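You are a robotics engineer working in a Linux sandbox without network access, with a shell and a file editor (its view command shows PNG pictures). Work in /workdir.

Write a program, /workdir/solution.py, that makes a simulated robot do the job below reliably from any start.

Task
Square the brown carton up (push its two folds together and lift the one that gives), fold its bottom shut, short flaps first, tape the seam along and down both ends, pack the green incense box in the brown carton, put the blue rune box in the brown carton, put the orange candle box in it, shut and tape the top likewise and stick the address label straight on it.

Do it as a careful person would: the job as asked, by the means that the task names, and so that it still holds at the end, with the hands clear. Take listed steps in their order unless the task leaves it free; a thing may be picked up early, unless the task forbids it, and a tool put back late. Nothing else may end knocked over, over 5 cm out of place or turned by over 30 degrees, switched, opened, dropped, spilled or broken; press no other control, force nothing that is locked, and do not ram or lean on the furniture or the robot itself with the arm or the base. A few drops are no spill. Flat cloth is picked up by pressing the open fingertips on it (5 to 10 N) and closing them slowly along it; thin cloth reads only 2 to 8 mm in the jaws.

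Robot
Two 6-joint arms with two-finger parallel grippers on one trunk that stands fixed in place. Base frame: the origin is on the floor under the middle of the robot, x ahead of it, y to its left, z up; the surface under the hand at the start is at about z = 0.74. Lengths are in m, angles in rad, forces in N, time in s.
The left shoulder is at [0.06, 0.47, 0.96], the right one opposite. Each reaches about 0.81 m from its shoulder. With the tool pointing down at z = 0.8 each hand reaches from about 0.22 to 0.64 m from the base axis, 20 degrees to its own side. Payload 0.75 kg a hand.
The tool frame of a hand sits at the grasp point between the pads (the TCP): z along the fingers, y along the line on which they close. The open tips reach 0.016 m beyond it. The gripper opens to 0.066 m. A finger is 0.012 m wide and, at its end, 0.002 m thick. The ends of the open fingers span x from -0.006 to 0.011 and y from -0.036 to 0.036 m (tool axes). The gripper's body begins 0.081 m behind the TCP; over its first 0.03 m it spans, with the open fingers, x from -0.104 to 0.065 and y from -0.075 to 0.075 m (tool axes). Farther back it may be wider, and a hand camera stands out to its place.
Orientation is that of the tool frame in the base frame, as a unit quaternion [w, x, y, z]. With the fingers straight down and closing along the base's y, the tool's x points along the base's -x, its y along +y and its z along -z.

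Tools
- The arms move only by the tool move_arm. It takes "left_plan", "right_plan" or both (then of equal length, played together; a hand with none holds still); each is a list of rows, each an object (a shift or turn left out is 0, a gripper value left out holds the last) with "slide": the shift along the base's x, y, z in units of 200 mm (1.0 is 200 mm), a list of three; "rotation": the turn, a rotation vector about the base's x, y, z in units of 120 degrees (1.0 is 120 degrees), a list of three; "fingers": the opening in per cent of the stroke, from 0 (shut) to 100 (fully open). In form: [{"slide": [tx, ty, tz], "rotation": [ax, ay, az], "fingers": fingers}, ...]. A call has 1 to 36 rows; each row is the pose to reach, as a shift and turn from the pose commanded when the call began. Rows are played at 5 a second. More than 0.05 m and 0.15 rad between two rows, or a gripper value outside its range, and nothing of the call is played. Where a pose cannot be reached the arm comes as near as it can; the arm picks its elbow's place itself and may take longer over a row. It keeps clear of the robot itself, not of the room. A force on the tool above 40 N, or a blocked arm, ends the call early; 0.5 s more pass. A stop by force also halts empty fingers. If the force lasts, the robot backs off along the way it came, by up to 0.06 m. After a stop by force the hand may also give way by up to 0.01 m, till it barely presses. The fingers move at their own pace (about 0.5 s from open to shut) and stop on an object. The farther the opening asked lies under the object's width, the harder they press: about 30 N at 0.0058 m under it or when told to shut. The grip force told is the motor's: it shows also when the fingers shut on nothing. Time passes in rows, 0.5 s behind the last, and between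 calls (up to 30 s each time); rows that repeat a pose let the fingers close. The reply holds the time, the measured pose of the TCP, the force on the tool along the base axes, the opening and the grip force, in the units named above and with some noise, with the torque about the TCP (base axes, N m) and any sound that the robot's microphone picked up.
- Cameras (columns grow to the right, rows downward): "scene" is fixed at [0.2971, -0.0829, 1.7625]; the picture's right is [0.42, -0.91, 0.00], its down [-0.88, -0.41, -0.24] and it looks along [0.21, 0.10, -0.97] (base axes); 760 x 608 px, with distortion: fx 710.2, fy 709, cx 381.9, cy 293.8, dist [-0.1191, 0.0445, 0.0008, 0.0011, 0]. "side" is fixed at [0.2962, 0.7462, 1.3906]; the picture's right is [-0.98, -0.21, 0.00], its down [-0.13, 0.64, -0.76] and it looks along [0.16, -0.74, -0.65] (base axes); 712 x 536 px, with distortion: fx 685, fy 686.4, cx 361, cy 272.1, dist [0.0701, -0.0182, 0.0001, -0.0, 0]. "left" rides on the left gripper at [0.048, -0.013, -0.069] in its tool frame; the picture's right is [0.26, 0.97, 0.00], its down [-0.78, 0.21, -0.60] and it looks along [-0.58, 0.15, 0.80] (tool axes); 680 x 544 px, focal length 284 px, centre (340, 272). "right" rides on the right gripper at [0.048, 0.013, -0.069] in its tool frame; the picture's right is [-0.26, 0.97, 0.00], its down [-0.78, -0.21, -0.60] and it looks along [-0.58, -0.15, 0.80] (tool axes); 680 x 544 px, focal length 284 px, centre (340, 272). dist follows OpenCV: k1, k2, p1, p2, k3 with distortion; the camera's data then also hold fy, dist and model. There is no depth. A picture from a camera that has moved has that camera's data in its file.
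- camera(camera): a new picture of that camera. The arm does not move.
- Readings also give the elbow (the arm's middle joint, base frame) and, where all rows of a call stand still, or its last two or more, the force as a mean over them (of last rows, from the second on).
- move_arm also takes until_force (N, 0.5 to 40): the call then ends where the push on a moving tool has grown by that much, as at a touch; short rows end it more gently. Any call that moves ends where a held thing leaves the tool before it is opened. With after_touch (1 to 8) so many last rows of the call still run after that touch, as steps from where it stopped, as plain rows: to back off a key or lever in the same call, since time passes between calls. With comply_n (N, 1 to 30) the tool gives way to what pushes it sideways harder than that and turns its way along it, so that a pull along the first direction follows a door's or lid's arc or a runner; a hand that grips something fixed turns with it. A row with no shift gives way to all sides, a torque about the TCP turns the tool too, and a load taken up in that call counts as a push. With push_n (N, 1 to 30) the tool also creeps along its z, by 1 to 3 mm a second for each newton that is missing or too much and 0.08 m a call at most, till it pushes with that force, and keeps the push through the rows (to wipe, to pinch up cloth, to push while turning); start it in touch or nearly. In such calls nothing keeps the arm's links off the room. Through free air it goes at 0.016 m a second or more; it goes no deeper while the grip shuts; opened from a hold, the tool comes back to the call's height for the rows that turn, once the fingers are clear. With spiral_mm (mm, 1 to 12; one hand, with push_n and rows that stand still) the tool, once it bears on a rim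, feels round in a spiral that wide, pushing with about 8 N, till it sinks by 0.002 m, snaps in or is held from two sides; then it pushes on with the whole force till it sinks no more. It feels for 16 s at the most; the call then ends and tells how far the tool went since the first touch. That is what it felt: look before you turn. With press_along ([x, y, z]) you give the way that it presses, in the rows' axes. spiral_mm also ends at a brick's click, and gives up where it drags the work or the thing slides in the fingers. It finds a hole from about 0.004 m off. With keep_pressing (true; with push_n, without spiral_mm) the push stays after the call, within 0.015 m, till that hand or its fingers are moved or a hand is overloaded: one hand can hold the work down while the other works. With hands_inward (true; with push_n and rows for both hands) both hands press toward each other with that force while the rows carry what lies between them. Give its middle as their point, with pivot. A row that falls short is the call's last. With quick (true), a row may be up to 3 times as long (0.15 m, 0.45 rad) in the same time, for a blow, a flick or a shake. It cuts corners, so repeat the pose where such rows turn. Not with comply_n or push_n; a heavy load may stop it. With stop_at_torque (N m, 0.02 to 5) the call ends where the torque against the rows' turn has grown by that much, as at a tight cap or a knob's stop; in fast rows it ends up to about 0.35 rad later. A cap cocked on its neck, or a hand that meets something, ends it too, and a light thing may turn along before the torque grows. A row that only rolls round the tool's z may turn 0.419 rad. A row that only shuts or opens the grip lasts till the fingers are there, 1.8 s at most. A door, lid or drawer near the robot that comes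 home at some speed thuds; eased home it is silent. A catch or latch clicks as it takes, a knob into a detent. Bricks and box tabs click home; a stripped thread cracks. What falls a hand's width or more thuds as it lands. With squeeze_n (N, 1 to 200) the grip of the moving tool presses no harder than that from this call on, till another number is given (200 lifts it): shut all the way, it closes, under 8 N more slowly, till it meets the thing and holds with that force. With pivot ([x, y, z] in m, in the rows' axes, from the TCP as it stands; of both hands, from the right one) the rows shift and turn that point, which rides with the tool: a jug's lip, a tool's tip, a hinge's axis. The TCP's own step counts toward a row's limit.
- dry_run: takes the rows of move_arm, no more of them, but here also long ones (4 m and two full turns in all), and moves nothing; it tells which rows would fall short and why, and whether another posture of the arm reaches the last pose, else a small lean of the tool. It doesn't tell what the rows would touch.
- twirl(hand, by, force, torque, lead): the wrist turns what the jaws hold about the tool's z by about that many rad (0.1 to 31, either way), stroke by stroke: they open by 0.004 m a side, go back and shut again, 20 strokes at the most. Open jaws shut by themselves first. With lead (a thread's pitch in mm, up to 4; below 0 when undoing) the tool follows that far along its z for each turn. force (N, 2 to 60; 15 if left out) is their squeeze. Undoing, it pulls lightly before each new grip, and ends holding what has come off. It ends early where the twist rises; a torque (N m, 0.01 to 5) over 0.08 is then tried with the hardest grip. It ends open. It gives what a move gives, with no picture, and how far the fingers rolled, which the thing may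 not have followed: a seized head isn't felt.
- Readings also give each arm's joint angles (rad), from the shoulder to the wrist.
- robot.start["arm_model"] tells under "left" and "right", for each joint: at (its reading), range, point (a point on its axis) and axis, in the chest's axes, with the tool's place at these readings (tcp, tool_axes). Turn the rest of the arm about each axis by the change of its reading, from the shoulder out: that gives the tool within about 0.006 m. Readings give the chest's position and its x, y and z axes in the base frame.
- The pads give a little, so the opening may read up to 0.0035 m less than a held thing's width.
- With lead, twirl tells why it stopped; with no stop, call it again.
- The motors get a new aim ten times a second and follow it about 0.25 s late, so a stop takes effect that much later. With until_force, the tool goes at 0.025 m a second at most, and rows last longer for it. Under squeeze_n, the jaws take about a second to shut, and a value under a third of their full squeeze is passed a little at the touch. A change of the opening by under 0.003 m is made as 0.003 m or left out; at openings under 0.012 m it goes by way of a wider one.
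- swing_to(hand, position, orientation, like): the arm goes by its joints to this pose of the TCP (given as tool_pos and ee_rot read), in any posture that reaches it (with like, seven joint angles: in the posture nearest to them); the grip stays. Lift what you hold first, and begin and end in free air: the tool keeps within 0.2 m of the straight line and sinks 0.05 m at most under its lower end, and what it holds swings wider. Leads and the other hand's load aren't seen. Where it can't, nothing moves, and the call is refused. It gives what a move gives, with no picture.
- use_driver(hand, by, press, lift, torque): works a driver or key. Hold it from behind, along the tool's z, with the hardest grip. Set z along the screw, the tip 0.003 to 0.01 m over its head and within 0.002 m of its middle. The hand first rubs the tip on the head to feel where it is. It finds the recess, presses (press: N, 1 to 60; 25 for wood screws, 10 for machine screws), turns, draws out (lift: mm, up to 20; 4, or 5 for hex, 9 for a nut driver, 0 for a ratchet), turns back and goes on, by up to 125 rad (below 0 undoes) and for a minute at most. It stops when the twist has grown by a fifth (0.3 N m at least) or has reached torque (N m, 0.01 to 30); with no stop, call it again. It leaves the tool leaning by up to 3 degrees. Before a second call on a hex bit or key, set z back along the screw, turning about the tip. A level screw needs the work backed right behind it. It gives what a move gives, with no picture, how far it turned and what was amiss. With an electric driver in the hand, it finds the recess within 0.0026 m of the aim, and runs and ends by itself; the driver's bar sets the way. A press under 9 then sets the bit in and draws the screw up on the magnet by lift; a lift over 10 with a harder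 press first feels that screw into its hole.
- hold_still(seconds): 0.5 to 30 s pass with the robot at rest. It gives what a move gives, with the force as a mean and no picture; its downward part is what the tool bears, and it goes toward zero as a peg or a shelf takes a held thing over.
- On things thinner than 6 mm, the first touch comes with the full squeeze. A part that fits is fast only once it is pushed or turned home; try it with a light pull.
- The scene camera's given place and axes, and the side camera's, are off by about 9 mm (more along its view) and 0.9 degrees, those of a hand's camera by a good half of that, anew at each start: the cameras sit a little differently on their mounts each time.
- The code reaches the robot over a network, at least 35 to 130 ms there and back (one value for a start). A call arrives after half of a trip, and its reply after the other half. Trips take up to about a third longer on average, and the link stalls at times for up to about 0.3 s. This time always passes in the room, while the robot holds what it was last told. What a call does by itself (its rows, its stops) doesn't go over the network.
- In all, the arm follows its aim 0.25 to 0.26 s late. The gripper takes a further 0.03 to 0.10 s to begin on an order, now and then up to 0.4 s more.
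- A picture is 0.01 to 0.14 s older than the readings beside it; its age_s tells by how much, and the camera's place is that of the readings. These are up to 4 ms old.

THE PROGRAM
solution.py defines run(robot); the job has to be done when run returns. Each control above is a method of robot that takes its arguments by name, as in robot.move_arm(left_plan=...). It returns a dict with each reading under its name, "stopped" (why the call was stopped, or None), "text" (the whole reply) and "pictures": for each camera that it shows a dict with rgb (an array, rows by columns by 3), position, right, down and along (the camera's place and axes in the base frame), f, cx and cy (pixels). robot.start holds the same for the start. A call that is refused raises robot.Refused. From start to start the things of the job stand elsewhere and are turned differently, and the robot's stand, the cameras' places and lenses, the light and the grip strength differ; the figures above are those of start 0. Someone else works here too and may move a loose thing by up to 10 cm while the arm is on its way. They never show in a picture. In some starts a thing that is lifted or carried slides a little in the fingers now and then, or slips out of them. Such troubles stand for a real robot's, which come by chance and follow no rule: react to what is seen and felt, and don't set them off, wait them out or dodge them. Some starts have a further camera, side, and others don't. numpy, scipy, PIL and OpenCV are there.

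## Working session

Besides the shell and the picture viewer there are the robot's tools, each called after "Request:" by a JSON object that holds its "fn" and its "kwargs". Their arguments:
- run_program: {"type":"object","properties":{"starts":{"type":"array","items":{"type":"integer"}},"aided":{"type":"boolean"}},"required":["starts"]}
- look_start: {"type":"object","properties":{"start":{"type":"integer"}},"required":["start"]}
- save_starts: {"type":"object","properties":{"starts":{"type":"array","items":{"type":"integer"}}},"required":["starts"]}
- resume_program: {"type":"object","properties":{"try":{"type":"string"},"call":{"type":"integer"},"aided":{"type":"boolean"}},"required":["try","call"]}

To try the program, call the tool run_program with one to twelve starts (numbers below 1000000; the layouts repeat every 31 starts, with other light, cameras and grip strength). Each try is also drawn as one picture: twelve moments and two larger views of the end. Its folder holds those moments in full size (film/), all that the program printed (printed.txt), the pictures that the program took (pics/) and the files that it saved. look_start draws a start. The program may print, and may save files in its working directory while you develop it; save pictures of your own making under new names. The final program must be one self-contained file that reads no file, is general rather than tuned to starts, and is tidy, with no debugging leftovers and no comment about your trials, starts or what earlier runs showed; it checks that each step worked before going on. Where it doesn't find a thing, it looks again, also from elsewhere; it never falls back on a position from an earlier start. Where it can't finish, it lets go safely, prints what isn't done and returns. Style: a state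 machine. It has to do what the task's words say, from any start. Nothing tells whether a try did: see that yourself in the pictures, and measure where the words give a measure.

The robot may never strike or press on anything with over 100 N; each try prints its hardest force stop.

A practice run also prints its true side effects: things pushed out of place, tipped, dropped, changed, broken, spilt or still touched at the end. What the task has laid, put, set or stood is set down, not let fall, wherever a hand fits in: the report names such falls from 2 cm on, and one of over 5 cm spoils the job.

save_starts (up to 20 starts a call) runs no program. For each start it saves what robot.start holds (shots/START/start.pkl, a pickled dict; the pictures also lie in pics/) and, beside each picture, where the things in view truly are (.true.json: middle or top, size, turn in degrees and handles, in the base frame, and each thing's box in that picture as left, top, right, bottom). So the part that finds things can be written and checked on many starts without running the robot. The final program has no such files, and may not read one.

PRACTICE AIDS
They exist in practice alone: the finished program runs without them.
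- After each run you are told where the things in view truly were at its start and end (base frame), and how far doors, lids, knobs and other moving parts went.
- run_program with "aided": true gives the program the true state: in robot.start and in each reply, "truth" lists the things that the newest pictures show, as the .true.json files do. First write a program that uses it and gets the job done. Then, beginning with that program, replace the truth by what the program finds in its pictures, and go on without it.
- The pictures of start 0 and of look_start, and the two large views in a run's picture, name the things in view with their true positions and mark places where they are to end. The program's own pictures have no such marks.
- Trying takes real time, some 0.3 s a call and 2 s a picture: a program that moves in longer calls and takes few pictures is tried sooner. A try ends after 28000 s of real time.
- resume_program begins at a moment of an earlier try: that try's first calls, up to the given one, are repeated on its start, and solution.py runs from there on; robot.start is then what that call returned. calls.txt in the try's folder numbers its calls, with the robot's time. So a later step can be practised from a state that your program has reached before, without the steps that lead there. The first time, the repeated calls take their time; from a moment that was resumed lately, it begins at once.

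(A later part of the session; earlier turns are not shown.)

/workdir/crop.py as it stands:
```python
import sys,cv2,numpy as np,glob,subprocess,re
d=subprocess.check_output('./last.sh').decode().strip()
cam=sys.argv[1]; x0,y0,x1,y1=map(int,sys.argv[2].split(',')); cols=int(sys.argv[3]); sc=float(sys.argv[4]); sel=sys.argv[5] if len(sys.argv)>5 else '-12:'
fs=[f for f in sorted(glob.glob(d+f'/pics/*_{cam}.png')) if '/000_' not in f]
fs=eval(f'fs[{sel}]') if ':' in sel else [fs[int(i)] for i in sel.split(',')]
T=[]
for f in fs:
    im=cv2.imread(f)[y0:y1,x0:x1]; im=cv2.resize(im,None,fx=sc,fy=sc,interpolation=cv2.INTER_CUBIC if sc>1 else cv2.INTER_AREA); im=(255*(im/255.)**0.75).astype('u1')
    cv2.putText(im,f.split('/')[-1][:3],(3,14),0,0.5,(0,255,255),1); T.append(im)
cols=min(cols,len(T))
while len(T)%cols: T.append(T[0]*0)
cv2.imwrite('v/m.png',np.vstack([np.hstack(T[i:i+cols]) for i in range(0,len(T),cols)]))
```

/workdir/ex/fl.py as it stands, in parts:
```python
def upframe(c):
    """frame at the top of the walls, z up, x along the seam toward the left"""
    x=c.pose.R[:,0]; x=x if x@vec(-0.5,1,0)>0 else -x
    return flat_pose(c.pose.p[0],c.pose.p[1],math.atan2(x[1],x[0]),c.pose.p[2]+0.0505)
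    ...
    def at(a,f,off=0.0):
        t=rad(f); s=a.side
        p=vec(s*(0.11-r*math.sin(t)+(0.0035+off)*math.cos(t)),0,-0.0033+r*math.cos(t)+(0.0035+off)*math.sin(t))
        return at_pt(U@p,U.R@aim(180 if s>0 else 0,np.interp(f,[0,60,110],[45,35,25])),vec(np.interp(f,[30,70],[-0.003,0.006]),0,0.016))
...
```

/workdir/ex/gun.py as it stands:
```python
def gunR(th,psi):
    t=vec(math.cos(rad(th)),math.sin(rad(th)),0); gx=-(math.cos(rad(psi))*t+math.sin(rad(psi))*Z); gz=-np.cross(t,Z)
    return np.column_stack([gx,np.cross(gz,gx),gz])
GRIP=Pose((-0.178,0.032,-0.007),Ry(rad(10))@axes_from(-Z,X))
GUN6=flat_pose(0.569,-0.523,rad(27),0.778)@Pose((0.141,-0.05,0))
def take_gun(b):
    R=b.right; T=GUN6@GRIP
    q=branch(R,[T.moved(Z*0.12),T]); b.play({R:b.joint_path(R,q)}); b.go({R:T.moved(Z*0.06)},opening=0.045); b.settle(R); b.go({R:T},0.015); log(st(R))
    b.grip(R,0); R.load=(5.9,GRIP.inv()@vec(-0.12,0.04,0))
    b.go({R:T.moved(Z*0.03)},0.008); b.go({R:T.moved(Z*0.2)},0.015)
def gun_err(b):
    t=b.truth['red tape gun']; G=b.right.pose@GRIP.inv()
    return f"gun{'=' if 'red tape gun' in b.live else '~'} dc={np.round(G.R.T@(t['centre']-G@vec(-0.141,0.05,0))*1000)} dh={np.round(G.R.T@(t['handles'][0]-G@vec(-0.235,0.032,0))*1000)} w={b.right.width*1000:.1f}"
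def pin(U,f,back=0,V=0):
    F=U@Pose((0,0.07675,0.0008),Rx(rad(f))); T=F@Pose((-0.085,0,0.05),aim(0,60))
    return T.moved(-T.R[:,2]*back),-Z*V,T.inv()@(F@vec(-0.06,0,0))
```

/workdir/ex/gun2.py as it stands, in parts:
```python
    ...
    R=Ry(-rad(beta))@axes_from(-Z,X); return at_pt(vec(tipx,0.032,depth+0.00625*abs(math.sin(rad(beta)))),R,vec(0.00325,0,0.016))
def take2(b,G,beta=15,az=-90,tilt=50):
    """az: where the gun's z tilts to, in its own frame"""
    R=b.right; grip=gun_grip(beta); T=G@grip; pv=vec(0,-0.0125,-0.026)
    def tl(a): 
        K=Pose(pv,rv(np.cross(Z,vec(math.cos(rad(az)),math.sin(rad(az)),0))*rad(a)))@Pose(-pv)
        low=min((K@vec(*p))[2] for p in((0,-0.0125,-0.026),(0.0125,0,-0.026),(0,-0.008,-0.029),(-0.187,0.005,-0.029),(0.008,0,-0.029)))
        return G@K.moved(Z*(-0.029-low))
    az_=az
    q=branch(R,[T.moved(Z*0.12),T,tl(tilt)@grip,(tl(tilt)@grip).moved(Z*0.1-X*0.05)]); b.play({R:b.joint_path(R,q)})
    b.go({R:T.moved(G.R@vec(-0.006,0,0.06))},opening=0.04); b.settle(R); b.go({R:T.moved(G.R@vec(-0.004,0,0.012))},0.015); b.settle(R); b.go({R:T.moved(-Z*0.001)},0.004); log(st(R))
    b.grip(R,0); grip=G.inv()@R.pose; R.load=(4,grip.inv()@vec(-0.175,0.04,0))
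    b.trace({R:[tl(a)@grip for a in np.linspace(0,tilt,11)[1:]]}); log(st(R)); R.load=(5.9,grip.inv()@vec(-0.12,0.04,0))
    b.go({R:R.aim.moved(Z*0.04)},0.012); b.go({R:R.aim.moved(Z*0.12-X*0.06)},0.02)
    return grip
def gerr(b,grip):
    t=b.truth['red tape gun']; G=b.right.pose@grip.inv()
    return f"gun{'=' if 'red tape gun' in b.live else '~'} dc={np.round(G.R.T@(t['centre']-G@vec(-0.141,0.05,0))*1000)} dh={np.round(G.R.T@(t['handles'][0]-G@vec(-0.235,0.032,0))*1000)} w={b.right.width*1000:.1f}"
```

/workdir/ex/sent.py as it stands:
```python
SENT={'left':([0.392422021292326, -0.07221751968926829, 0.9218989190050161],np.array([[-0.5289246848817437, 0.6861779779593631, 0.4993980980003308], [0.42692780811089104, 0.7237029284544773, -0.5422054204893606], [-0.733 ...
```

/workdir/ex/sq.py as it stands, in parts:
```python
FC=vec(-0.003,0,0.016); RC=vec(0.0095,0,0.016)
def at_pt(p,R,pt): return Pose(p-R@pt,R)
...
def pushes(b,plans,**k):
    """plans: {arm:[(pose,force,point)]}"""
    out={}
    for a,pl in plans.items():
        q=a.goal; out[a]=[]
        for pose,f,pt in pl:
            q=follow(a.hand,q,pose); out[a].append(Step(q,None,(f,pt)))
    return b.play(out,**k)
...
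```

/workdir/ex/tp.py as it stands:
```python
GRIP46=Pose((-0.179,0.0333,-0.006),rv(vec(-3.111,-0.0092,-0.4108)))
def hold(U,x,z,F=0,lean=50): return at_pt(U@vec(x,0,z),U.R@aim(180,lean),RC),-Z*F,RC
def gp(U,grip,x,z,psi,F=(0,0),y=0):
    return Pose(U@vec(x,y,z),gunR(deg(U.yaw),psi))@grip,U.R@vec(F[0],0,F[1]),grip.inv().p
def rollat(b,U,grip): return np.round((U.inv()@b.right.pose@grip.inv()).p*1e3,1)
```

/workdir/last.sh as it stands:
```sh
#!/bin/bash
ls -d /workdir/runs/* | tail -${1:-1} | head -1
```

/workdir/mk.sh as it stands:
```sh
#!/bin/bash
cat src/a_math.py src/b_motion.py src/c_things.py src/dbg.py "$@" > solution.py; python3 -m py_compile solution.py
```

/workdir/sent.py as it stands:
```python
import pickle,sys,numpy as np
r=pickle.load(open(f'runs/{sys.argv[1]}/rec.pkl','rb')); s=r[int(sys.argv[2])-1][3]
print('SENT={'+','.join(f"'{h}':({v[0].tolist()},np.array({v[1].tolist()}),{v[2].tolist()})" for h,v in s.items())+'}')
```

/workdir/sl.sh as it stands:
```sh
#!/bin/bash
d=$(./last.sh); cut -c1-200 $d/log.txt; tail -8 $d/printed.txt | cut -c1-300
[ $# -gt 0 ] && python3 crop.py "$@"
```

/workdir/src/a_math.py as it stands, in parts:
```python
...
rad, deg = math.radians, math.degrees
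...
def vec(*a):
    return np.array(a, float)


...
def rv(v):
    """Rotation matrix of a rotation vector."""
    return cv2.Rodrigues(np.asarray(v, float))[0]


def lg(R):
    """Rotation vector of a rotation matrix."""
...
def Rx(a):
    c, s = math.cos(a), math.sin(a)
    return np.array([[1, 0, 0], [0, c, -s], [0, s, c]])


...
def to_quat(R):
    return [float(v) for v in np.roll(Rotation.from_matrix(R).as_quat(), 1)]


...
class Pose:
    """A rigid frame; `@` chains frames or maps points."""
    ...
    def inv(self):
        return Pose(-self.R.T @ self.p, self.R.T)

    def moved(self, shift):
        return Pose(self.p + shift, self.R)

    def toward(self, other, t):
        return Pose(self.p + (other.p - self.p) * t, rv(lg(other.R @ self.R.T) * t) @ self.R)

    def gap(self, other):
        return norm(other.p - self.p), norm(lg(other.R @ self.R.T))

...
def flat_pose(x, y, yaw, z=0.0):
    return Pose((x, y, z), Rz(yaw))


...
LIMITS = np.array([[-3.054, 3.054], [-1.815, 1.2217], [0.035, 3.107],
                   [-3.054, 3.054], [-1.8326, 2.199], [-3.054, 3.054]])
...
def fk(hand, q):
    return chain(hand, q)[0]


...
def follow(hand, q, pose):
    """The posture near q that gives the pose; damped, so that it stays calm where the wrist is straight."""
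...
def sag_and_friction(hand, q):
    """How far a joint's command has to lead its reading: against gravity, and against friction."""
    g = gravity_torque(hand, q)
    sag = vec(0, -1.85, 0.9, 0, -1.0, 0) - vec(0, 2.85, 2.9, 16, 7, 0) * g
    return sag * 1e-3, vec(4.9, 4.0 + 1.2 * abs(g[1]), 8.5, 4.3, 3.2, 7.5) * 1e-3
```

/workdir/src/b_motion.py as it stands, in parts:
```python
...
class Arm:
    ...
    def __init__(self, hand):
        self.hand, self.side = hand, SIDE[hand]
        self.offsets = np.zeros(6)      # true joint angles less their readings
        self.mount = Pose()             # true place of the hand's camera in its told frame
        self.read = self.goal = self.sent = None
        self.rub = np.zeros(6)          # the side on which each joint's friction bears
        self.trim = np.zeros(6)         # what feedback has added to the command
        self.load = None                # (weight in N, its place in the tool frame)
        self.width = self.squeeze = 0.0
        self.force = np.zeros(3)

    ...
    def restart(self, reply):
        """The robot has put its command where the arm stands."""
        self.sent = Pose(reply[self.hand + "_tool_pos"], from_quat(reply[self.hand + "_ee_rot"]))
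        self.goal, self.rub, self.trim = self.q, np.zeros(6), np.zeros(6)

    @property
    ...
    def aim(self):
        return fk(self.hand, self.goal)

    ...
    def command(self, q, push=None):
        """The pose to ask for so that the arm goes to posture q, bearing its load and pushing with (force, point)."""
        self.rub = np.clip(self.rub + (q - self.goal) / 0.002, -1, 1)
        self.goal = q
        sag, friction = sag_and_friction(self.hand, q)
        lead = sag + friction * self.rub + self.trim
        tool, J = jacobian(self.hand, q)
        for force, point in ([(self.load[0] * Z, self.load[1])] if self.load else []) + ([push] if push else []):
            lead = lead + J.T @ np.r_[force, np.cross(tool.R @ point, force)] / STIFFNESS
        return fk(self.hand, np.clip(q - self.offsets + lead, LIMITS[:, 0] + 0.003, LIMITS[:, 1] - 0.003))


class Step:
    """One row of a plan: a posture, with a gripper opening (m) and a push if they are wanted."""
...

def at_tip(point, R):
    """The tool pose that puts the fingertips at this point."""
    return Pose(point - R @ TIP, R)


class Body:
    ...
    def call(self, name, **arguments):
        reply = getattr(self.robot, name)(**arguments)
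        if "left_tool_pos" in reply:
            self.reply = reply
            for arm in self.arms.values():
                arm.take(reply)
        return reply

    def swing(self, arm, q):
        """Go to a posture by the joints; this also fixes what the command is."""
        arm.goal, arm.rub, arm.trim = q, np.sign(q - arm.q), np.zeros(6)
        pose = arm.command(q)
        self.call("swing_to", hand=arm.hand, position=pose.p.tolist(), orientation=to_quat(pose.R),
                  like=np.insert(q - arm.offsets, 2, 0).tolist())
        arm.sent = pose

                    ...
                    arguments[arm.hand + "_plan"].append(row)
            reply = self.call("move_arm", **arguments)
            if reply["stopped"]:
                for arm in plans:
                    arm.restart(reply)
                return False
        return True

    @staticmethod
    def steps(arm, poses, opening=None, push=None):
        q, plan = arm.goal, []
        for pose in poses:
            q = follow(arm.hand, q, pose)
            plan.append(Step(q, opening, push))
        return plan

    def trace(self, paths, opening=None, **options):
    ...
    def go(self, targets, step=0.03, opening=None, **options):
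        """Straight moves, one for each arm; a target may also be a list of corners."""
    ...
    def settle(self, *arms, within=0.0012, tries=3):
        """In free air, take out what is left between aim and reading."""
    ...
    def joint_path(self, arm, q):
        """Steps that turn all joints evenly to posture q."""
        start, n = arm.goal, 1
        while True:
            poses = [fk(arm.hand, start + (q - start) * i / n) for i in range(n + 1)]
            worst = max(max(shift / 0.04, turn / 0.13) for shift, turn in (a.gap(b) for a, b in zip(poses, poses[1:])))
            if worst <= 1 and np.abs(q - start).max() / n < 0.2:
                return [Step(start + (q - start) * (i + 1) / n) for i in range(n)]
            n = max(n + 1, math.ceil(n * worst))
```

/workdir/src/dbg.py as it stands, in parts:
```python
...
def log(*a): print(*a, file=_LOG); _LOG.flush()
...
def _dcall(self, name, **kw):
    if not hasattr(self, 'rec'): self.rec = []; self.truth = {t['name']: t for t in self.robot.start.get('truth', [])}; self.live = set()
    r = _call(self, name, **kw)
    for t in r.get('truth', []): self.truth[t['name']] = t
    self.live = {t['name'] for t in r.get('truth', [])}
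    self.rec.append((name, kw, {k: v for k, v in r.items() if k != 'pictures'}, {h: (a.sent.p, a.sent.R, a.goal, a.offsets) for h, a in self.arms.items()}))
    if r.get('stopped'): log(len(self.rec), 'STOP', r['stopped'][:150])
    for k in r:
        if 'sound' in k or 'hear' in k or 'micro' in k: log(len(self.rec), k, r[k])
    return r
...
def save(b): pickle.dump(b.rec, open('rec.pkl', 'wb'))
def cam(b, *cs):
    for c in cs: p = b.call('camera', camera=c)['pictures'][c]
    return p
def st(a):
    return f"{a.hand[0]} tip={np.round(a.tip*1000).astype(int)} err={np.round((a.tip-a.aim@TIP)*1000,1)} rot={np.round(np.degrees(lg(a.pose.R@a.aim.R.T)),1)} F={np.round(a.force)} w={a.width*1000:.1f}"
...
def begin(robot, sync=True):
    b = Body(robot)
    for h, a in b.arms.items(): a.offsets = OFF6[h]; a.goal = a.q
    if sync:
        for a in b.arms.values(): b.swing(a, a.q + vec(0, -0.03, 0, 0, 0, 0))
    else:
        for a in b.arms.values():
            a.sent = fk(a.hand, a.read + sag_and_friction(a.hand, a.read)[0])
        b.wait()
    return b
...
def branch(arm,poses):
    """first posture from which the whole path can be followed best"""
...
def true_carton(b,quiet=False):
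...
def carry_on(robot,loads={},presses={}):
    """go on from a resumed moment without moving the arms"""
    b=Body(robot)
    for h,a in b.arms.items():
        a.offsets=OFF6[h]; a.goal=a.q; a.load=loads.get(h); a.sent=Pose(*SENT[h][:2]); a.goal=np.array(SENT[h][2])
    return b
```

View /workdir/v/z.png

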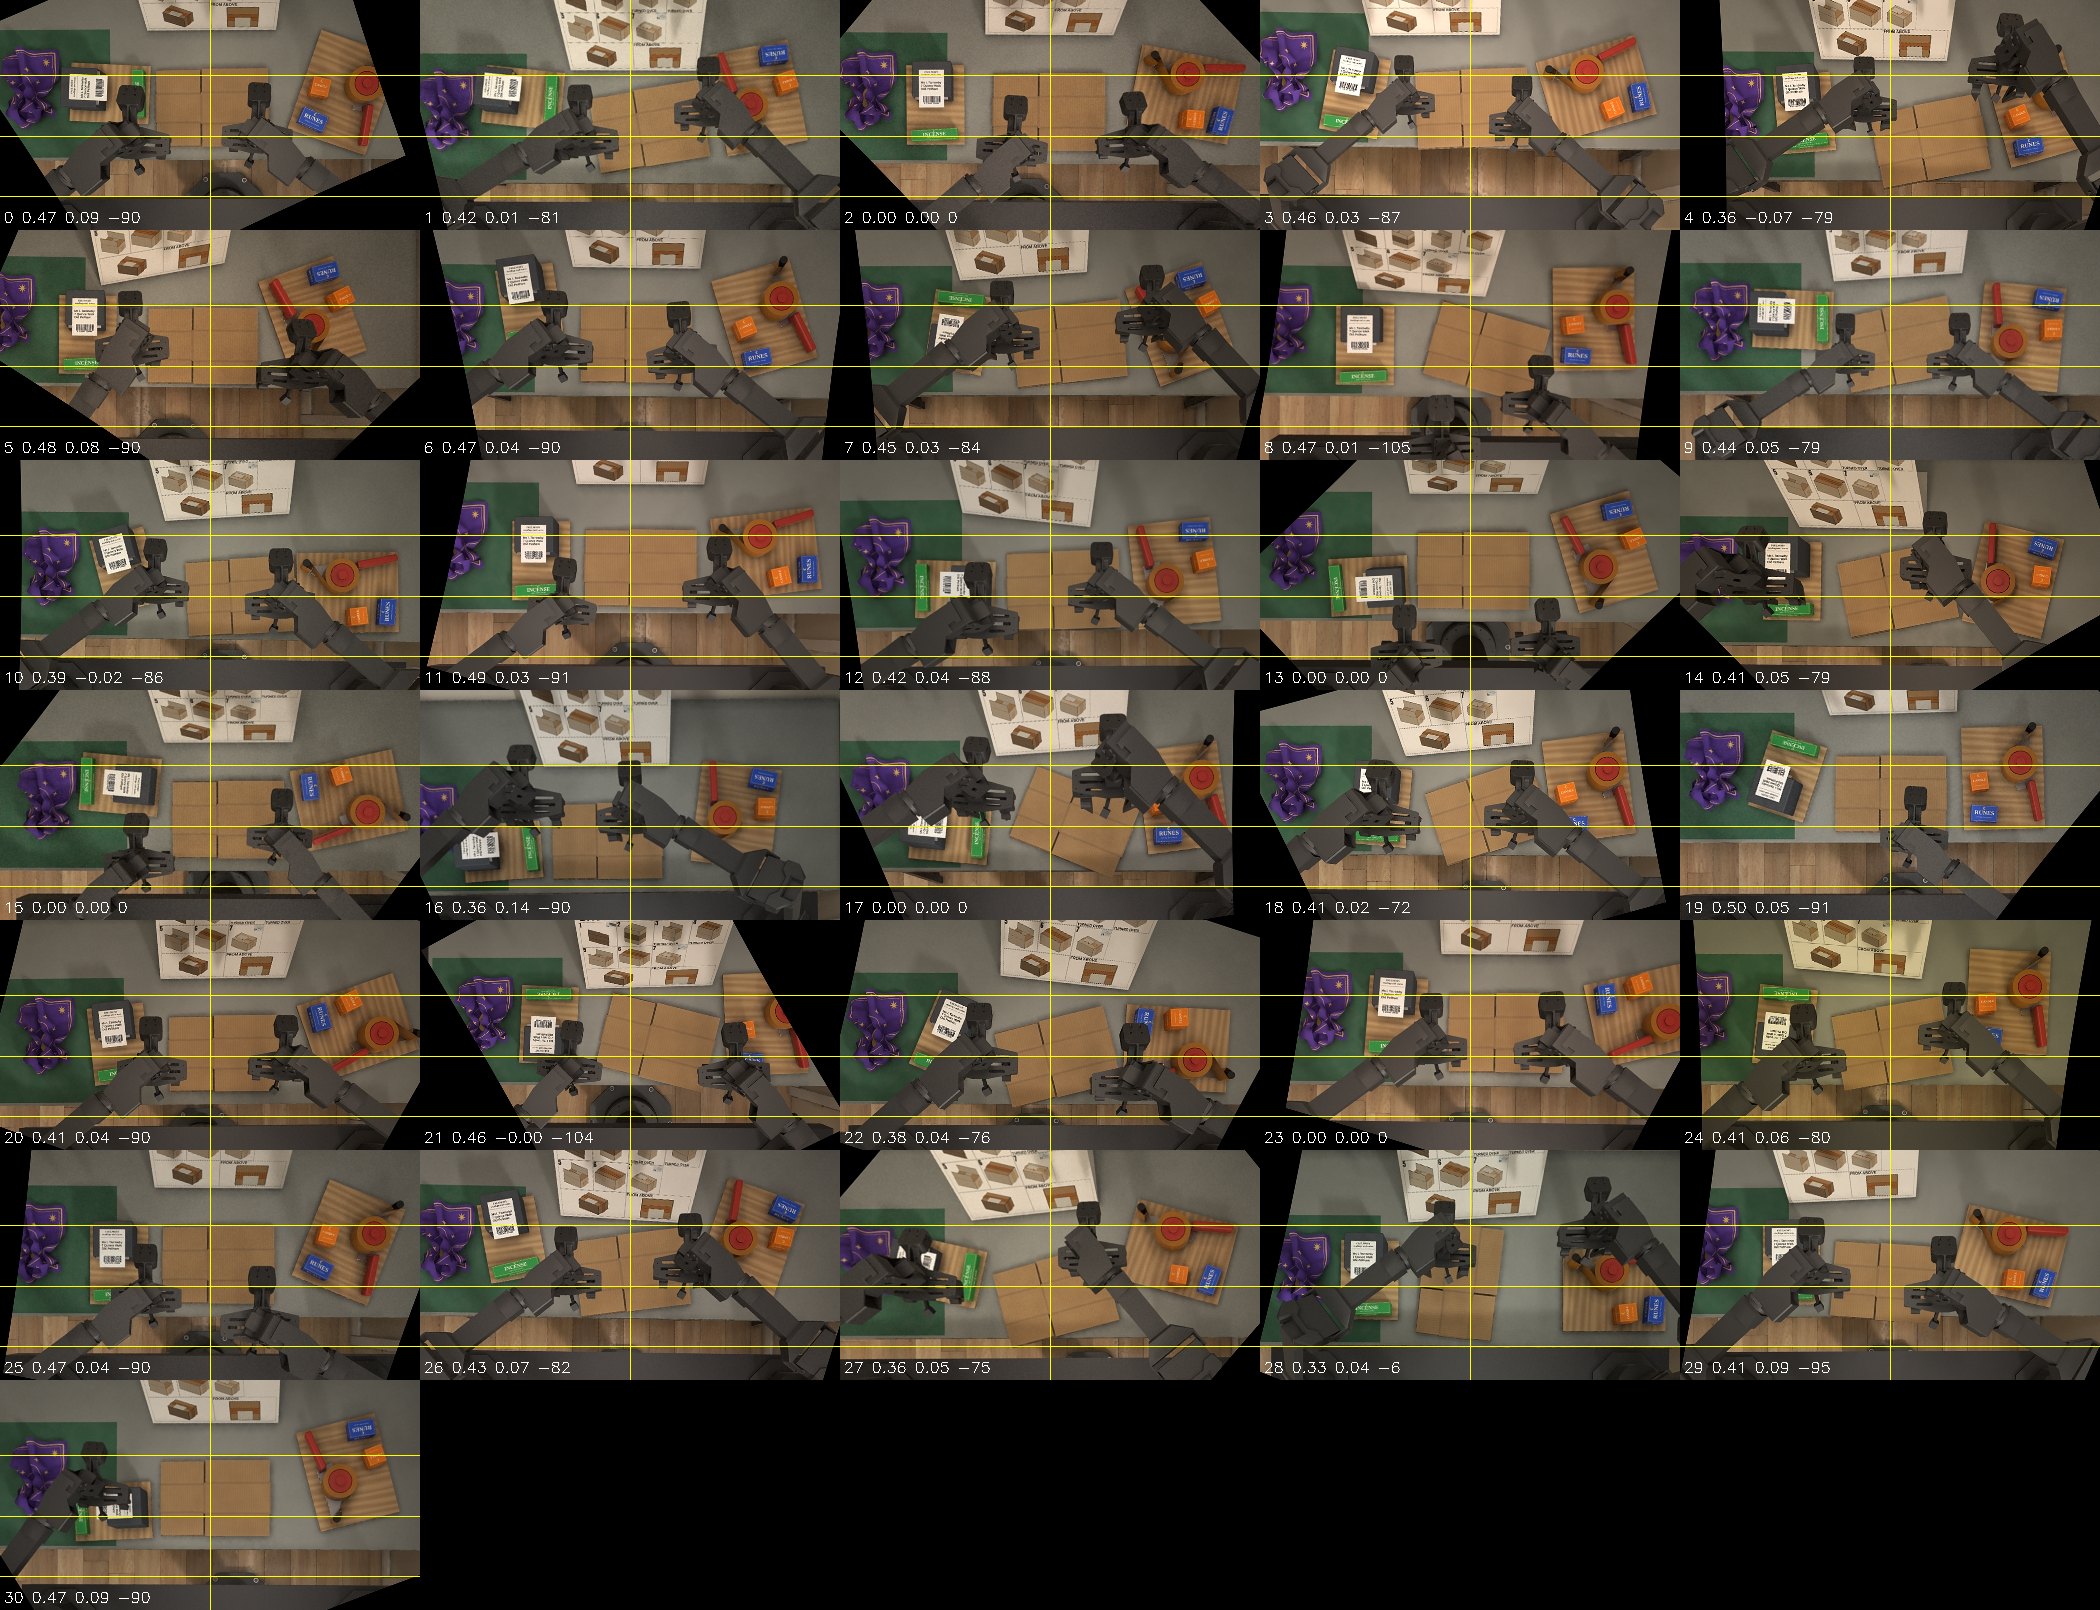

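```bash
cd /workdir; python3 - <<'E'
s=open('src/b_motion.py').read()
s=s.replace('''        self.goal, self.rub, self.trim = self.q, np.zeros(6), np.zeros(6)
''','''        self.goal, self.asked, self.rub, self.trim = self.q, self.read, np.zeros(6), np.zeros(6)
''')
s=s.replace("self.read = self.goal = self.sent = None","self.read = self.goal = self.asked = self.sent = None")
s=s.replace('"""The pose to ask for so that the arm goes to posture q,','"""The posture to ask for so that the arm goes to posture q,')
s=s.replace("return fk(self.hand, np.clip(q - self.offsets + lead, LIMITS[:, 0] + 0.003, LIMITS[:, 1] - 0.003))","return np.clip(q - self.offsets + lead, LIMITS[:, 0] + 0.003, LIMITS[:, 1] - 0.003)")
a=s.index("        pose = arm.command(q)"); e=s.index("    @staticmethod")
s=s[:a]+'''        asked = arm.command(q)
        pose = fk(arm.hand, asked)
        self.call("swing_to", hand=arm.hand, position=pose.p.tolist(), orientation=to_quat(pose.R),
                  like=np.insert(asked, 2, 0).tolist())
        arm.asked, arm.sent = asked, pose

    def play(self, plans, **options):
        """Play lists of steps, one for each arm, together. Tells whether they ran to their end."""
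        rows = {arm: [] for arm in plans}
        for i in range(max(len(steps) for steps in plans.values())):
            steps = {arm: plan[min(i, len(plan) - 1)] for arm, plan in plans.items()}
            asked = {arm: arm.command(step.q, step.push) for arm, step in steps.items()}
            parts = max(rows_between(arm.hand, arm.asked, asked[arm]) for arm in plans)
            for arm in plans:
                rows[arm] += [(fk(arm.hand, arm.asked + (asked[arm] - arm.asked) * (k + 1) / parts), steps[arm].opening)
                              for k in range(parts)]
                arm.asked = asked[arm]
        for first in range(0, len(rows[next(iter(plans))]), 36):
            arguments = dict(options)
            for arm in plans:
                base, arguments[arm.hand + "_plan"] = arm.sent, []
                for arm.sent, opening in rows[arm][first:first + 36]:
                    row = {"slide": ((arm.sent.p - base.p) / 0.2).tolist(),
                           "rotation": (lg(arm.sent.R @ base.R.T) / rad(120)).tolist()}
                    if opening is not None:
                        row["fingers"] = float(np.clip(opening / self.STROKE * 100, 0, 100))
                    arguments[arm.hand + "_plan"].append(row)
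            reply = self.call("move_arm", **arguments)
            if reply["stopped"] or any("out of reach" in key for key in reply):
                for arm in plans:
                    arm.restart(reply)
                return False
        return True

'''+s[e:]
s=s.replace('''def at_tip(point, R):''','''def rows_between(hand, start, end):
    """Into how many rows a move between two postures has to be cut."""
    n = max(1, math.ceil(np.abs(end - start).max() / 0.14))
    while True:
        poses = [fk(hand, start + (end - start) * i / n) for i in range(n + 1)]
        worst = max(max(shift / 0.044, turn / 0.135) for shift, turn in (a.gap(b) for a, b in zip(poses, poses[1:])))
        if worst <= 1:
            return n
        n = max(n + 1, math.ceil(n * worst))


def at_tip(point, R):''')
a=s.index("        start, n = arm.goal, 1")
s=s[:a]+'''        n = rows_between(arm.hand, arm.goal, q) + 1
        return [Step(arm.goal + (q - arm.goal) * (i + 1) / n) for i in range(n)]
'''
open('src/b_motion.py','w').write(s)
s=open('src/dbg.py').read()
s=s.replace("a.offsets) for h, a in","a.offsets, a.asked) for h, a in").replace("if 'sound' in k or","if 'reach' in k or 'sound' in k or")
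s=s.replace("a.goal=np.array(SENT[h][2])","a.goal=np.array(SENT[h][2]); a.asked=follow(h,a.read,a.sent)")
s=s.replace("a.sent = fk(a.hand, a.read + sag_and_friction(a.hand, a.read)[0])","a.asked=a.read + sag_and_friction(a.hand, a.read)[0]; a.sent = fk(a.hand, a.asked)")
open('src/dbg.py','w').write(s)
E
cat > ex/cl.py <<'E'
def clamp_pose(a,az,gam=42,at=(0,0),out=0.0):
    """in a frame at the walls' centre, x to the left, y to the robot, z up; az>0: wrist toward the robot"""
    return at_pt(vec(a.side*(0.1135+out),at[0],at[1]),Rx(-rad(az))@aim(180 if a.side>0 else 0,90-gam),FC)
def clamp(b,K0,K1,az,at=(0,0),N=8,lift=0.006,half=None,gam=42):
    L,R=b.left,b.right; A=(L,R)
    def P(a,K,out=0): return K@clamp_pose(a,az[a.hand],gam,at,out)
    def mid(u):
        K=K0.toward(K1,u)
        if half is not None:
            low=min((K.R@vec(0,y,z))[2] for y in half[0] for z in half[1]); K.p[2]=0.74-low
        return K.moved(Z*lift)
    for a in A:
        q=branch(a,[P(a,K0,0.04).moved(Z*0.08),P(a,K0),P(a,mid(0.5)),P(a,K1),P(a,K1,0.04).moved(Z*0.08)]); s=b.joint_path(a,q); s[0].opening=0.066; b.play({a:s})
    b.go({a:P(a,K0,0.02) for a in A}); b.settle(L,R); cam(b,'side')
    def do(seq,name): pushes(b,{a:[(P(a,K),-K.R@X*a.side*f+Z*0.5*f/N,FC) for K,f in seq] for a in A}); cam(b,'side','scene'); log(name,st(L),'|',st(R)); true_carton(b)
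    b.go({a:P(a,K0) for a in A},0.006)
    do([(K0,N*i/4) for i in range(1,5)],'squeeze')
    n=max(6,int(K0.gap(K1)[1]/0.16))
    do([(K0.toward(mid(0),u),N) for u in(0.5,1)]+[(mid(u),N) for u in np.linspace(0,0.5,n+1)[1:]],'half')
    do([(mid(u),N) for u in np.linspace(0.5,1,n+1)[1:]]+[(mid(1).toward(K1,u),N) for u in(0.4,0.7,1)],'down')
    do([(K1,N*i/4) for i in range(3,-1,-1)],'ease')
    b.go({a:P(a,K1,0.02) for a in A},0.008)
    b.go({a:P(a,K1,0.045).moved(Z*0.12) for a in A}); cam(b,'side','scene'); true_carton(b)
E
cat > ex/e31.py <<'E'
def run(robot):
    b=begin(robot); L,R=b.left,b.right
    cam(b,'side','scene'); U=upframe(true_carton(b)); K0=U.moved(-Z*0.0505); K1=flat_pose(0.44,-0.05,rad(145),K0.p[2])
    clamp(b,K0,K1,{'left':0,'right':50})
    b.go({L:at_tip(vec(0.33,0.22,1.05),aim(-50,20)),R:at_tip(vec(0.42,-0.33,1.03),aim(60,20))})
    U=upframe(b.tc)
    grip=take2(b,GUN6,5,-100,55,-0.182); cam(b,'scene','side'); log(gerr(b,grip),st(R)); log(grip.p,lg(grip.R))
    def G(x,z,psi): return Pose(U@vec(x,0,z),gunR(deg(U.yaw),psi))@grip
    q=branch(R,[G(-0.16,0.02,95),G(-0.126,-0.055,95),G(0,0.012,80),G(0.126,0,25),G(0.126,-0.055,25)])
    b.play({R:b.joint_path(R,q)}); b.settle(R); cam(b,'side','scene'); log(gerr(b,grip),st(R))
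    save(b)
E
sed -i 's/def take2(b,G,beta=15,az=-90,tilt=50):/def take2(b,G,beta=15,az=-90,tilt=50,tipx=-0.173):/; s/grip=gun_grip(beta);/grip=gun_grip(beta,tipx);/; s/b.go({R:R.aim.moved(Z\*0.04)},0.012); b.go({R:R.aim.moved(Z\*0.12-X\*0.06)},0.02)/b.go({R:R.aim.moved(Z*0.04-X*0.02)},0.012); b.go({R:R.aim.moved(Z*0.12-X*0.1)},0.02)/' ex/gun2.py
./mk.sh ex/sq.py ex/fl.py ex/gun.py ex/gun2.py ex/cl.py ex/e31.py
```

```text
(no output)
```

Request:
{"fn": "resume_program", "kwargs": {"try": "040_start6", "call": 123, "aided": true}}

```text
start 6: the program ran to its end; ended at 229 s after 49 calls; force stops 0; side effects: order gun is still touched; picture: runs/050_start6/film.png
truly, at the start (base frame, m): brown carton middle [0.465, 0.035, 0.742], turned -90.0 degrees; green incense box middle [0.488, 0.293, 0.762], turned -78.0 degrees; brown carton inside top [0.42, 0.035, 0.818], turned -90.0 degrees; blue rune box middle [0.417, -0.432, 0.765], turned -78.0 degrees; orange candle box middle [0.508, -0.388, 0.774], turned -67.0 degrees; address label middle [0.622, 0.315, 0.824], turned -81.0 degrees; brown carton back bottom flap middle [0.376, -0.115, 0.751], turned to 0.0 degrees (shut 90.0, open 0.0); brown carton left bottom flap middle [0.38, 0.07, 0.748], turned to 0.0 degrees (shut 90.0, open 0.0); brown carton front bottom flap middle [0.376, 0.035, 0.742], turned to 0.0 degrees (shut 90.0, open 0.0); brown carton back wall middle [0.465, -0.115, 0.751], turned to 178.0 degrees (shut 90.0, open 0.0); brown carton left wall middle [0.465, 0.07, 0.748], turned to 2.0 degrees (shut 90.0, open 0.0); brown carton left top flap middle [0.55, 0.07, 0.748], turned to 0.0 degrees (shut 90.0, open 0.0); brown carton back top flap middle [0.554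, -0.115, 0.751], turned to 0.0 degrees (shut 90.0, open 0.0); brown carton front top flap middle [0.554, 0.035, 0.742], turned to 0.0 degrees (shut 90.0, open 0.0); order board middle [0.587, 0.309, 0.744], turned -81.0 degrees
truly, at the end (base frame, m): brown carton middle [0.392, -0.117, 0.866], turned -35.0 degrees; green incense box middle [0.488, 0.293, 0.762], turned -78.0 degrees; brown carton inside top [0.436, -0.054, 0.911], turned -35.0 degrees; blue rune box middle [0.417, -0.432, 0.765], turned -78.0 degrees; orange candle box middle [0.508, -0.388, 0.774], turned -67.0 degrees; address label middle [0.622, 0.315, 0.824], turned -81.0 degrees; red tape gun middle [0.62, -0.174, 1.076], turned 135.0 degrees; brown carton right bottom flap middle [0.496, -0.096, 0.915], turned to 87.0 degrees (shut 90.0, open 0.0); brown carton right wall middle [0.528, -0.117, 0.866], turned to 90.1 degrees (shut 90.0, open 0.0); brown carton back bottom flap middle [0.462, -0.015, 0.941], turned to 51.5 degrees (shut 90.0, open 0.0); brown carton front bottom flap middle [0.408, -0.094, 0.943], turned to 47.8 degrees (shut 90.0, open 0.0); brown carton left bottom flap middle [0.375, -0.012, 0.915], turned to 87.2 degrees (shut 90.0, open 0.0); brown carton left wall middle [0.343, 0.01, 0.866], turned to 90.1 degrees (shut 90.0, open 0.0); brown carton back wall middle [0.479, 0.009, 0.866], turned to 89.9 degrees (shut 90.0, open 0.0); brown carton right top flap middle [0.528, -0.117, 0.782], turned to -0.0 degrees (shut 90.0, open 0.0); carton leaflet middle [0.815, -0.04, 0.873], turned -90.0 degrees
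truly, parts that move: brown carton back bottom flap turns from 90 (shut) to 0 (open) degrees: 0 at the start, 0 to 52.1 on the way, 51.5 at the end; brown carton left bottom flap turns from 90 (shut) to 0 (open) degrees: 0 at the start, 0 to 87.3 on the way, 87.2 at the end; brown carton front bottom flap turns from 90 (shut) to 0 (open) degrees: 0 at the start, 0 to 48.1 on the way, 47.8 at the end; brown carton back wall turns from 90 (shut) to 0 (open) degrees: 178 at the start, 89.9 to 178 on the way, 89.9 at the end; brown carton left wall turns from 90 (shut) to 0 (open) degrees: 2 at the start, 2 to 90.1 on the way, 90.1 at the end; brown carton left top flap turns from 90 (shut) to 0 (open) degrees: 0 at the start, 0 to 0 on the way, 0 at the end; brown carton back top flap turns from 90 (shut) to 0 (open) degrees: 0 at the start, 0 to 1.6 on the way, 1 at the end; brown carton front top flap turns from 90 (shut) to 0 (open) degrees: 0 at the start, 0 to 0.7 on the way, 0.7 at the end
```

```bash
cd /workdir; ./sl.sh side 200,0,620,420 4 1.0 -8:
```

```text
#4 TC [423.  11. 866.] head 96.1 z [ 0.  0. -1.] skew 90.1 rms 0.6 bb=52 fb=48 lb=87 rb=87
left branch slack 0.53 err 0.0121 [ 24.   9. 113.  60.  48. -99.] [ 70.   9. 113. 120. -30. -98.]
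right branch slack 0.11 err 0.0000 [ 28.  10. 124. -67. -33. -11.] [  15.   64.   27. -116.  -95.   29.]
squeeze l tip=[410 126 862] err=[-0.1 -1.  -0.1] rot=[0.  0.1 0.2] F=[-5.  9.  1.] w=65.8 | r tip=[ 438 -106  863] err=[-0.3 -0.4 -1. ] rot=[-0.4 -0.2  0. ] F=[ -2. -11.   3.] w=65.9
#15 TC [422.  10. 867.] head 96.4 z [-0.  0. -1.] skew 90.1 rms 0.8 bb=52 fb=48 lb=87 rb=87
half l tip=[371  82 867] err=[-0.3  1.1 -1.1] rot=[ 0.1  0.2 -0.1] F=[ 4.  1. -2.] w=65.8 | r tip=[ 492 -116  870] err=[-1.7  2.8  0.8] rot=[-0.2 -0.2  0.3] F=[-4. -8.  2.] w=65.9
#18 TC [397. -36. 866.] head 120.7 z [ 0.  0. -1.] skew 90.1 rms 0.8 bb=52 fb=48 lb=87 rb=87
down l tip=[345  17 863] err=[ 0.6 -0.   0.5] rot=[-0.2 -0.2  0.1] F=[-5.  3.  4.] w=65.8 | r tip=[ 537 -111  866] err=[-0.5  3.4  2.8] rot=[ 0.2 -0.6  0.5] F=[ 1. -5.  2.] w=65.9
#21 TC [436. -54. 866.] head 145.4 z [ 0. -0. -1.] skew 90.1 rms 0.7 bb=52 fb=48 lb=87 rb=87
ease l tip=[343  17 861] err=[-0.7  0.  -1.7] rot=[-0.3  0.3  0.3] F=[0. 1. 1.] w=65.8 | r tip=[ 539 -113  864] err=[0.8 1.4 0.6] rot=[ 0.  -0.7  0.3] F=[-3. -1.  3.] w=65.9
#24 TC [436. -54. 866.] head 145.4 z [ 0.  0. -1.] skew 90.1 rms 0.7 bb=52 fb=48 lb=87 rb=87
#28 TC [435. -54. 866.] head 145.5 z [-0.  0. -1.] skew 90.1 rms 0.7 bb=52 fb=48 lb=87 rb=87
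right branch slack 0.03 err 0.0196 [-12.  28.  84.   3.  65. 140.] [-30.  48.  66.  40. 106. 122.]
r tip=[ 541 -557  752] err=[ 1.4  0.8 -0.6] rot=[ 0.1 -0.2 -0.1] F=[-8.  1.  3.] w=40.0
r tip=[ 547 -564  783] err=[-0.5 -0.3 -3. ] rot=[-0.4  0.5 -0.1] F=[-15.   8.  -0.] w=21.8
gun= dc=[ 1.  1. -2.] dh=[ 1.  2. -2.] w=21.8 r tip=[ 428 -562  945] err=[ 0.9  1.6 -1.5] rot=[ 0.6 -0.3  0.4] F=[ 9. -6. -7.] w=21.8
[-0.1843  0.0323 -0.0106] [ 3.1382 -0.0036  0.1447]
right branch slack 0.66 err 0.0000 [ 18.  23.  81. -80. -39.  78.] [ 87.  32. 101.  48. -52. -98.]
gun= dc=[-2. -0. -5.] dh=[-2.  1. -4.] w=21.8 r tip=[ 621 -148 1115] err=[-0.6  1.6  1.3] rot=[ 0.7  0.5 -0.1] F=[ 2. -1. -8.] w=21.8
```

View /workdir/v/m.png

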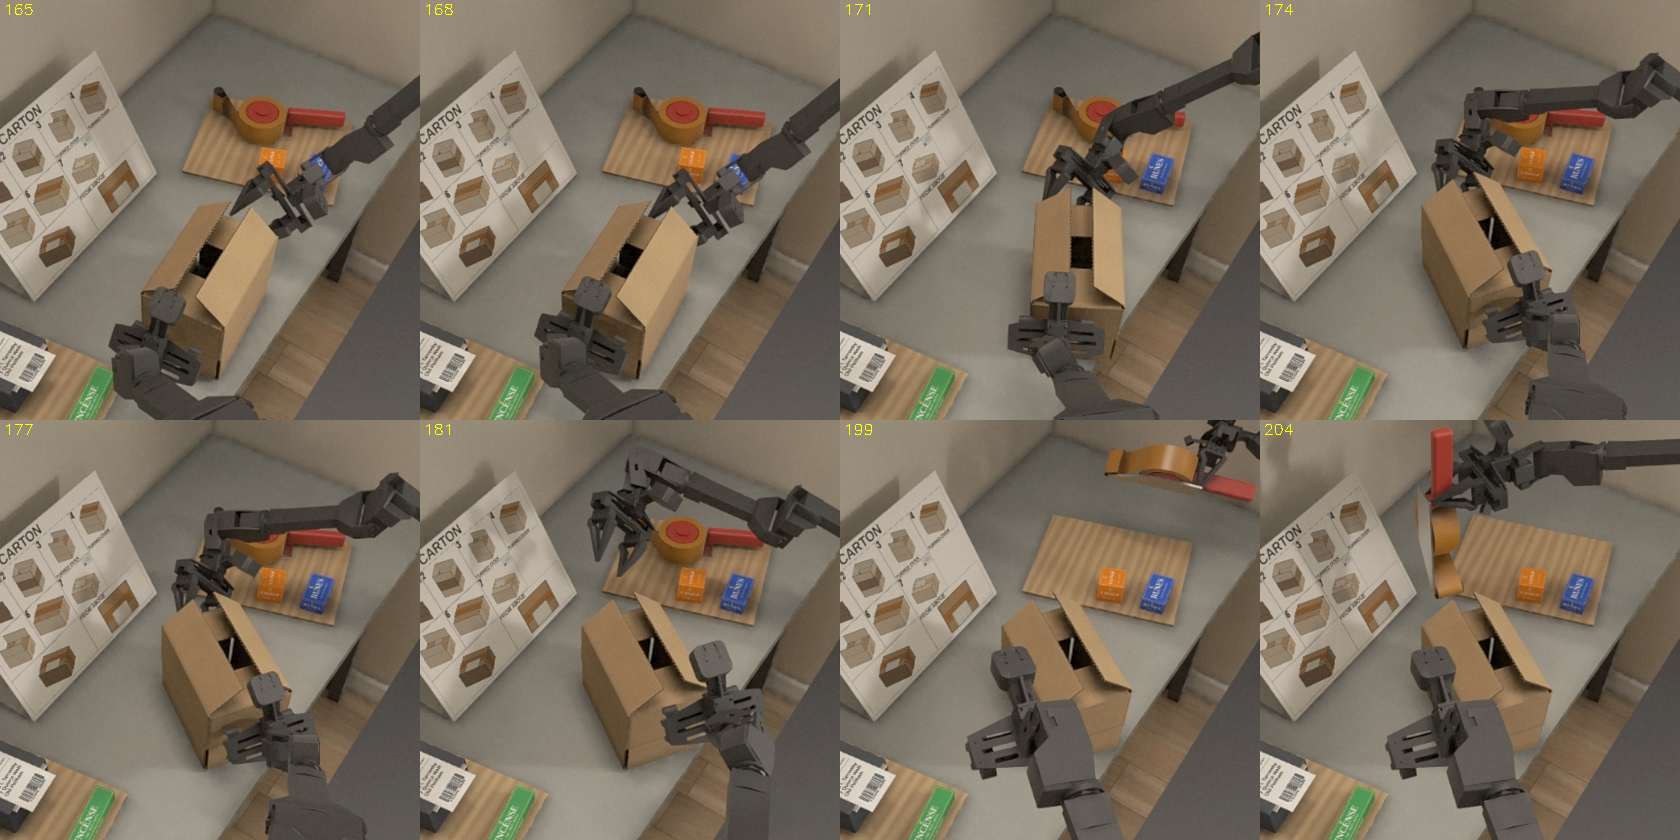

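```bash
cd /workdir; tail -1 runs/050_start6/calls.txt; python3 sent.py 050_start6 49 > ex/sent.py
cat >> ex/tp.py <<'E'
GRIP50=Pose((-0.1843+0.001,0.0323,-0.0106+0.003),rv(vec(3.1382,-0.0036,0.1447)))
def brace(U,z,F=0,x=-0.03): return at_pt(U@vec(x,-0.058,z),U.R@aim(135,58),RC),-Z*F,RC
E
cat > ex/e32.py <<'E'
def run(robot):
    grip=GRIP50; b=carry_on(robot,{'right':(5.9,grip.inv()@vec(-0.12,0.04,0))}); L,R=b.left,b.right
    cam(b,'side','scene'); U=upframe(true_carton(b))
    def r_(n,*c): cam(b,'side','scene',*c); log(n,'roll',rollat(b,U,grip),st(R),'|',st(L)[17:]); true_carton(b); log('   ',gerr(b,grip))
    q=branch(L,[hold(U,0.05,0.09)[0],hold(U,0.05,0)[0],brace(U,0.03)[0]]); st_=b.joint_path(L,q); st_[0].opening=0.066; b.play({L:st_}); b.settle(L)
    pushes(b,{L:[hold(U,0.05,z,np.interp(z,[0.003,0.05],[15,0])) for z in np.linspace(0.07,0.003,12)]}); r_('held')
    b.go({R:gp(U,grip,-0.14,-0.055,92)[0]},0.02); b.settle(R)
    pushes(b,{R:[gp(U,grip,x,-0.055,92,(f,0)) for x,f in((-0.135,0),(-0.13,0),(-0.126,0),(-0.126,2),(-0.126,4),(-0.126,4))]}); r_('on wall')
    for z0,z1 in((-0.055,-0.04),(-0.04,-0.02),(-0.02,0.0)):
        pushes(b,{R:[gp(U,grip,-0.126,z,92,(4,0)) for z in np.linspace(z0,z1,4)[1:]]}); log('up',rollat(b,U,grip))
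    r_('up')
    pushes(b,{R:[gp(U,grip,x,z,92,(f,0)) for x,z,f in ((-0.125,0.008,2),(-0.123,0.016,0),(-0.118,0.021,0),(-0.112,0.021,0))]+[gp(U,grip,-0.108,0.0155,92,(0,-f)) for f in (0,3,6)]}); r_('over')
    pushes(b,{R:[gp(U,grip,x,0.0155,92,(0,-6)) for x in np.linspace(-0.108,0.0,14)]}); r_('along')
    b.go({L:[hold(U,0.06,0.04)[0],hold(U,0.1,0.05)[0],brace(U,0.04)[0].moved(U.R@vec(0.08,-0.05,0)),brace(U,0.03)[0].moved(U.R@vec(0,-0.01,0))]},opening=0.0); b.settle(L)
    pushes(b,{L:[brace(U,0.01),brace(U,0.003),brace(U,0.003,6),brace(U,0.003,12),brace(U,0.003,15)]}); r_('left on')
    pushes(b,{R:[gp(U,grip,x,0.0155,np.interp(x,[0,0.105],[92,40]),(0,-6)) for x in np.linspace(0.0,0.108,20)]}); r_('along')
    pushes(b,{R:[gp(U,grip,0.1135+0.0125*math.sin(a),0.003+0.0125*math.cos(a),40-a*9,(-3*math.sin(a),-4*math.cos(a))) for a in np.linspace(0,math.pi/2,7)]}); r_('corner')
    pushes(b,{R:[gp(U,grip,0.126,z,25,(-4,0)) for z in np.linspace(0,-0.055,8)]}); r_('down')
    for psi in(35,45,55):
        pushes(b,{R:[gp(U,grip,0.126,-0.055,p,(-4,0)) for p in (psi-5,psi)]}); r_('tilt %d'%psi)
    b.go({R:gp(U,grip,0.14,-0.055,55)[0]},0.005); r_('off'); b.go({R:gp(U,grip,0.17,-0.055,55)[0]},0.005); r_('off'); b.go({R:gp(U,grip,0.18,0.05,70)[0]},0.01)
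    b.go({R:gp(U,grip,0.05,0.12,85,y=0.16)[0]}); b.go({L:L.aim.moved(Z*0.1+U.R@vec(0.15,-0.1,0))},opening=0.066); r_('free','left')
    save(b)
E
./mk.sh ex/sent.py ex/sq.py ex/fl.py ex/gun.py ex/gun2.py ex/tp.py ex/e32.py
```

```text
172 229.1 s camera
```

Request:
{"fn": "resume_program", "kwargs": {"try": "050_start6", "call": 172, "aided": true}}

```text
start 6: the program ran to its end; ended at 290 s after 59 calls; force stops 0; side effects: order gun is still touched; picture: runs/051_start6/film.png
truly, at the start (base frame, m): brown carton middle [0.465, 0.035, 0.742], turned -90.0 degrees; green incense box middle [0.488, 0.293, 0.762], turned -78.0 degrees; brown carton inside top [0.42, 0.035, 0.818], turned -90.0 degrees; blue rune box middle [0.417, -0.432, 0.765], turned -78.0 degrees; orange candle box middle [0.508, -0.388, 0.774], turned -67.0 degrees; address label middle [0.622, 0.315, 0.824], turned -81.0 degrees; brown carton back bottom flap middle [0.376, -0.115, 0.751], turned to 0.0 degrees (shut 90.0, open 0.0); brown carton left bottom flap middle [0.38, 0.07, 0.748], turned to 0.0 degrees (shut 90.0, open 0.0); brown carton front bottom flap middle [0.376, 0.035, 0.742], turned to 0.0 degrees (shut 90.0, open 0.0); brown carton back wall middle [0.465, -0.115, 0.751], turned to 178.0 degrees (shut 90.0, open 0.0); brown carton left wall middle [0.465, 0.07, 0.748], turned to 2.0 degrees (shut 90.0, open 0.0); brown carton left top flap middle [0.55, 0.07, 0.748], turned to 0.0 degrees (shut 90.0, open 0.0); brown carton back top flap middle [0.554, -0.115, 0.751], turned to 0.0 degrees (shut 90.0, open 0.0); brown carton front top flap middle [0.554, 0.035, 0.742], turned to 0.0 degrees (shut 90.0, open 0.0); order board middle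 [0.587, 0.309, 0.744], turned -81.0 degrees
truly, at the end (base frame, m): brown carton middle [0.392, -0.118, 0.866], turned -35.0 degrees; green incense box middle [0.488, 0.293, 0.762], turned -78.0 degrees; brown carton inside top [0.435, -0.055, 0.911], turned -35.0 degrees; blue rune box middle [0.417, -0.432, 0.765], turned -78.0 degrees; orange candle box middle [0.508, -0.388, 0.774], turned -67.0 degrees; address label middle [0.622, 0.315, 0.824], turned -81.0 degrees; red tape gun middle [0.336, -0.18, 1.181], turned -69.0 degrees; brown carton left bottom flap middle [0.375, -0.013, 0.913], turned to 90.0 degrees (shut 90.0, open 0.0); brown carton back bottom flap middle [0.457, -0.023, 0.917], turned to 90.3 degrees (shut 90.0, open 0.0); brown carton back wall middle [0.479, 0.009, 0.866], turned to 90.0 degrees (shut 90.0, open 0.0); brown carton left wall middle [0.343, 0.009, 0.866], turned to 90.0 degrees (shut 90.0, open 0.0); brown carton front bottom flap middle [0.413, -0.086, 0.917], turned to 90.2 degrees (shut 90.0, open 0.0); brown carton right bottom flap middle [0.496, -0.096, 0.913], turned to 90.0 degrees (shut 90.0, open 0.0); brown carton back top flap middle [0.479, 0.009, 0.778], turned to 0.5 degrees (shut 90.0, open 0.0); brown carton left top flap middle [0.343, 0.009, 0.782], turned to 0.0 degrees (shut 90.0, open 0.0); brown carton right wall middle [0.527, -0.118, 0.866], turned to 90.0 degrees (shut 90.0, open 0.0)
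truly, parts that move: brown carton back bottom flap turns from 90 (shut) to 0 (open) degrees: 0 at the start, 0 to 90.3 on the way, 90.3 at the end; brown carton left bottom flap turns from 90 (shut) to 0 (open) degrees: 0 at the start, 0 to 90 on the way, 90 at the end; brown carton front bottom flap turns from 90 (shut) to 0 (open) degrees: 0 at the start, 0 to 90.3 on the way, 90.2 at the end; brown carton back wall turns from 90 (shut) to 0 (open) degrees: 178 at the start, 89.9 to 178 on the way, 90 at the end; brown carton left wall turns from 90 (shut) to 0 (open) degrees: 2 at the start, 2 to 90.1 on the way, 90 at the end; brown carton left top flap turns from 90 (shut) to 0 (open) degrees: 0 at the start, 0 to 0 on the way, 0 at the end; brown carton back top flap turns from 90 (shut) to 0 (open) degrees: 0 at the start, 0 to 1.8 on the way, 0.5 at the end; brown carton front top flap turns from 90 (shut) to 0 (open) degrees: 0 at the start, 0 to 0.9 on the way, 0.9 at the end
```

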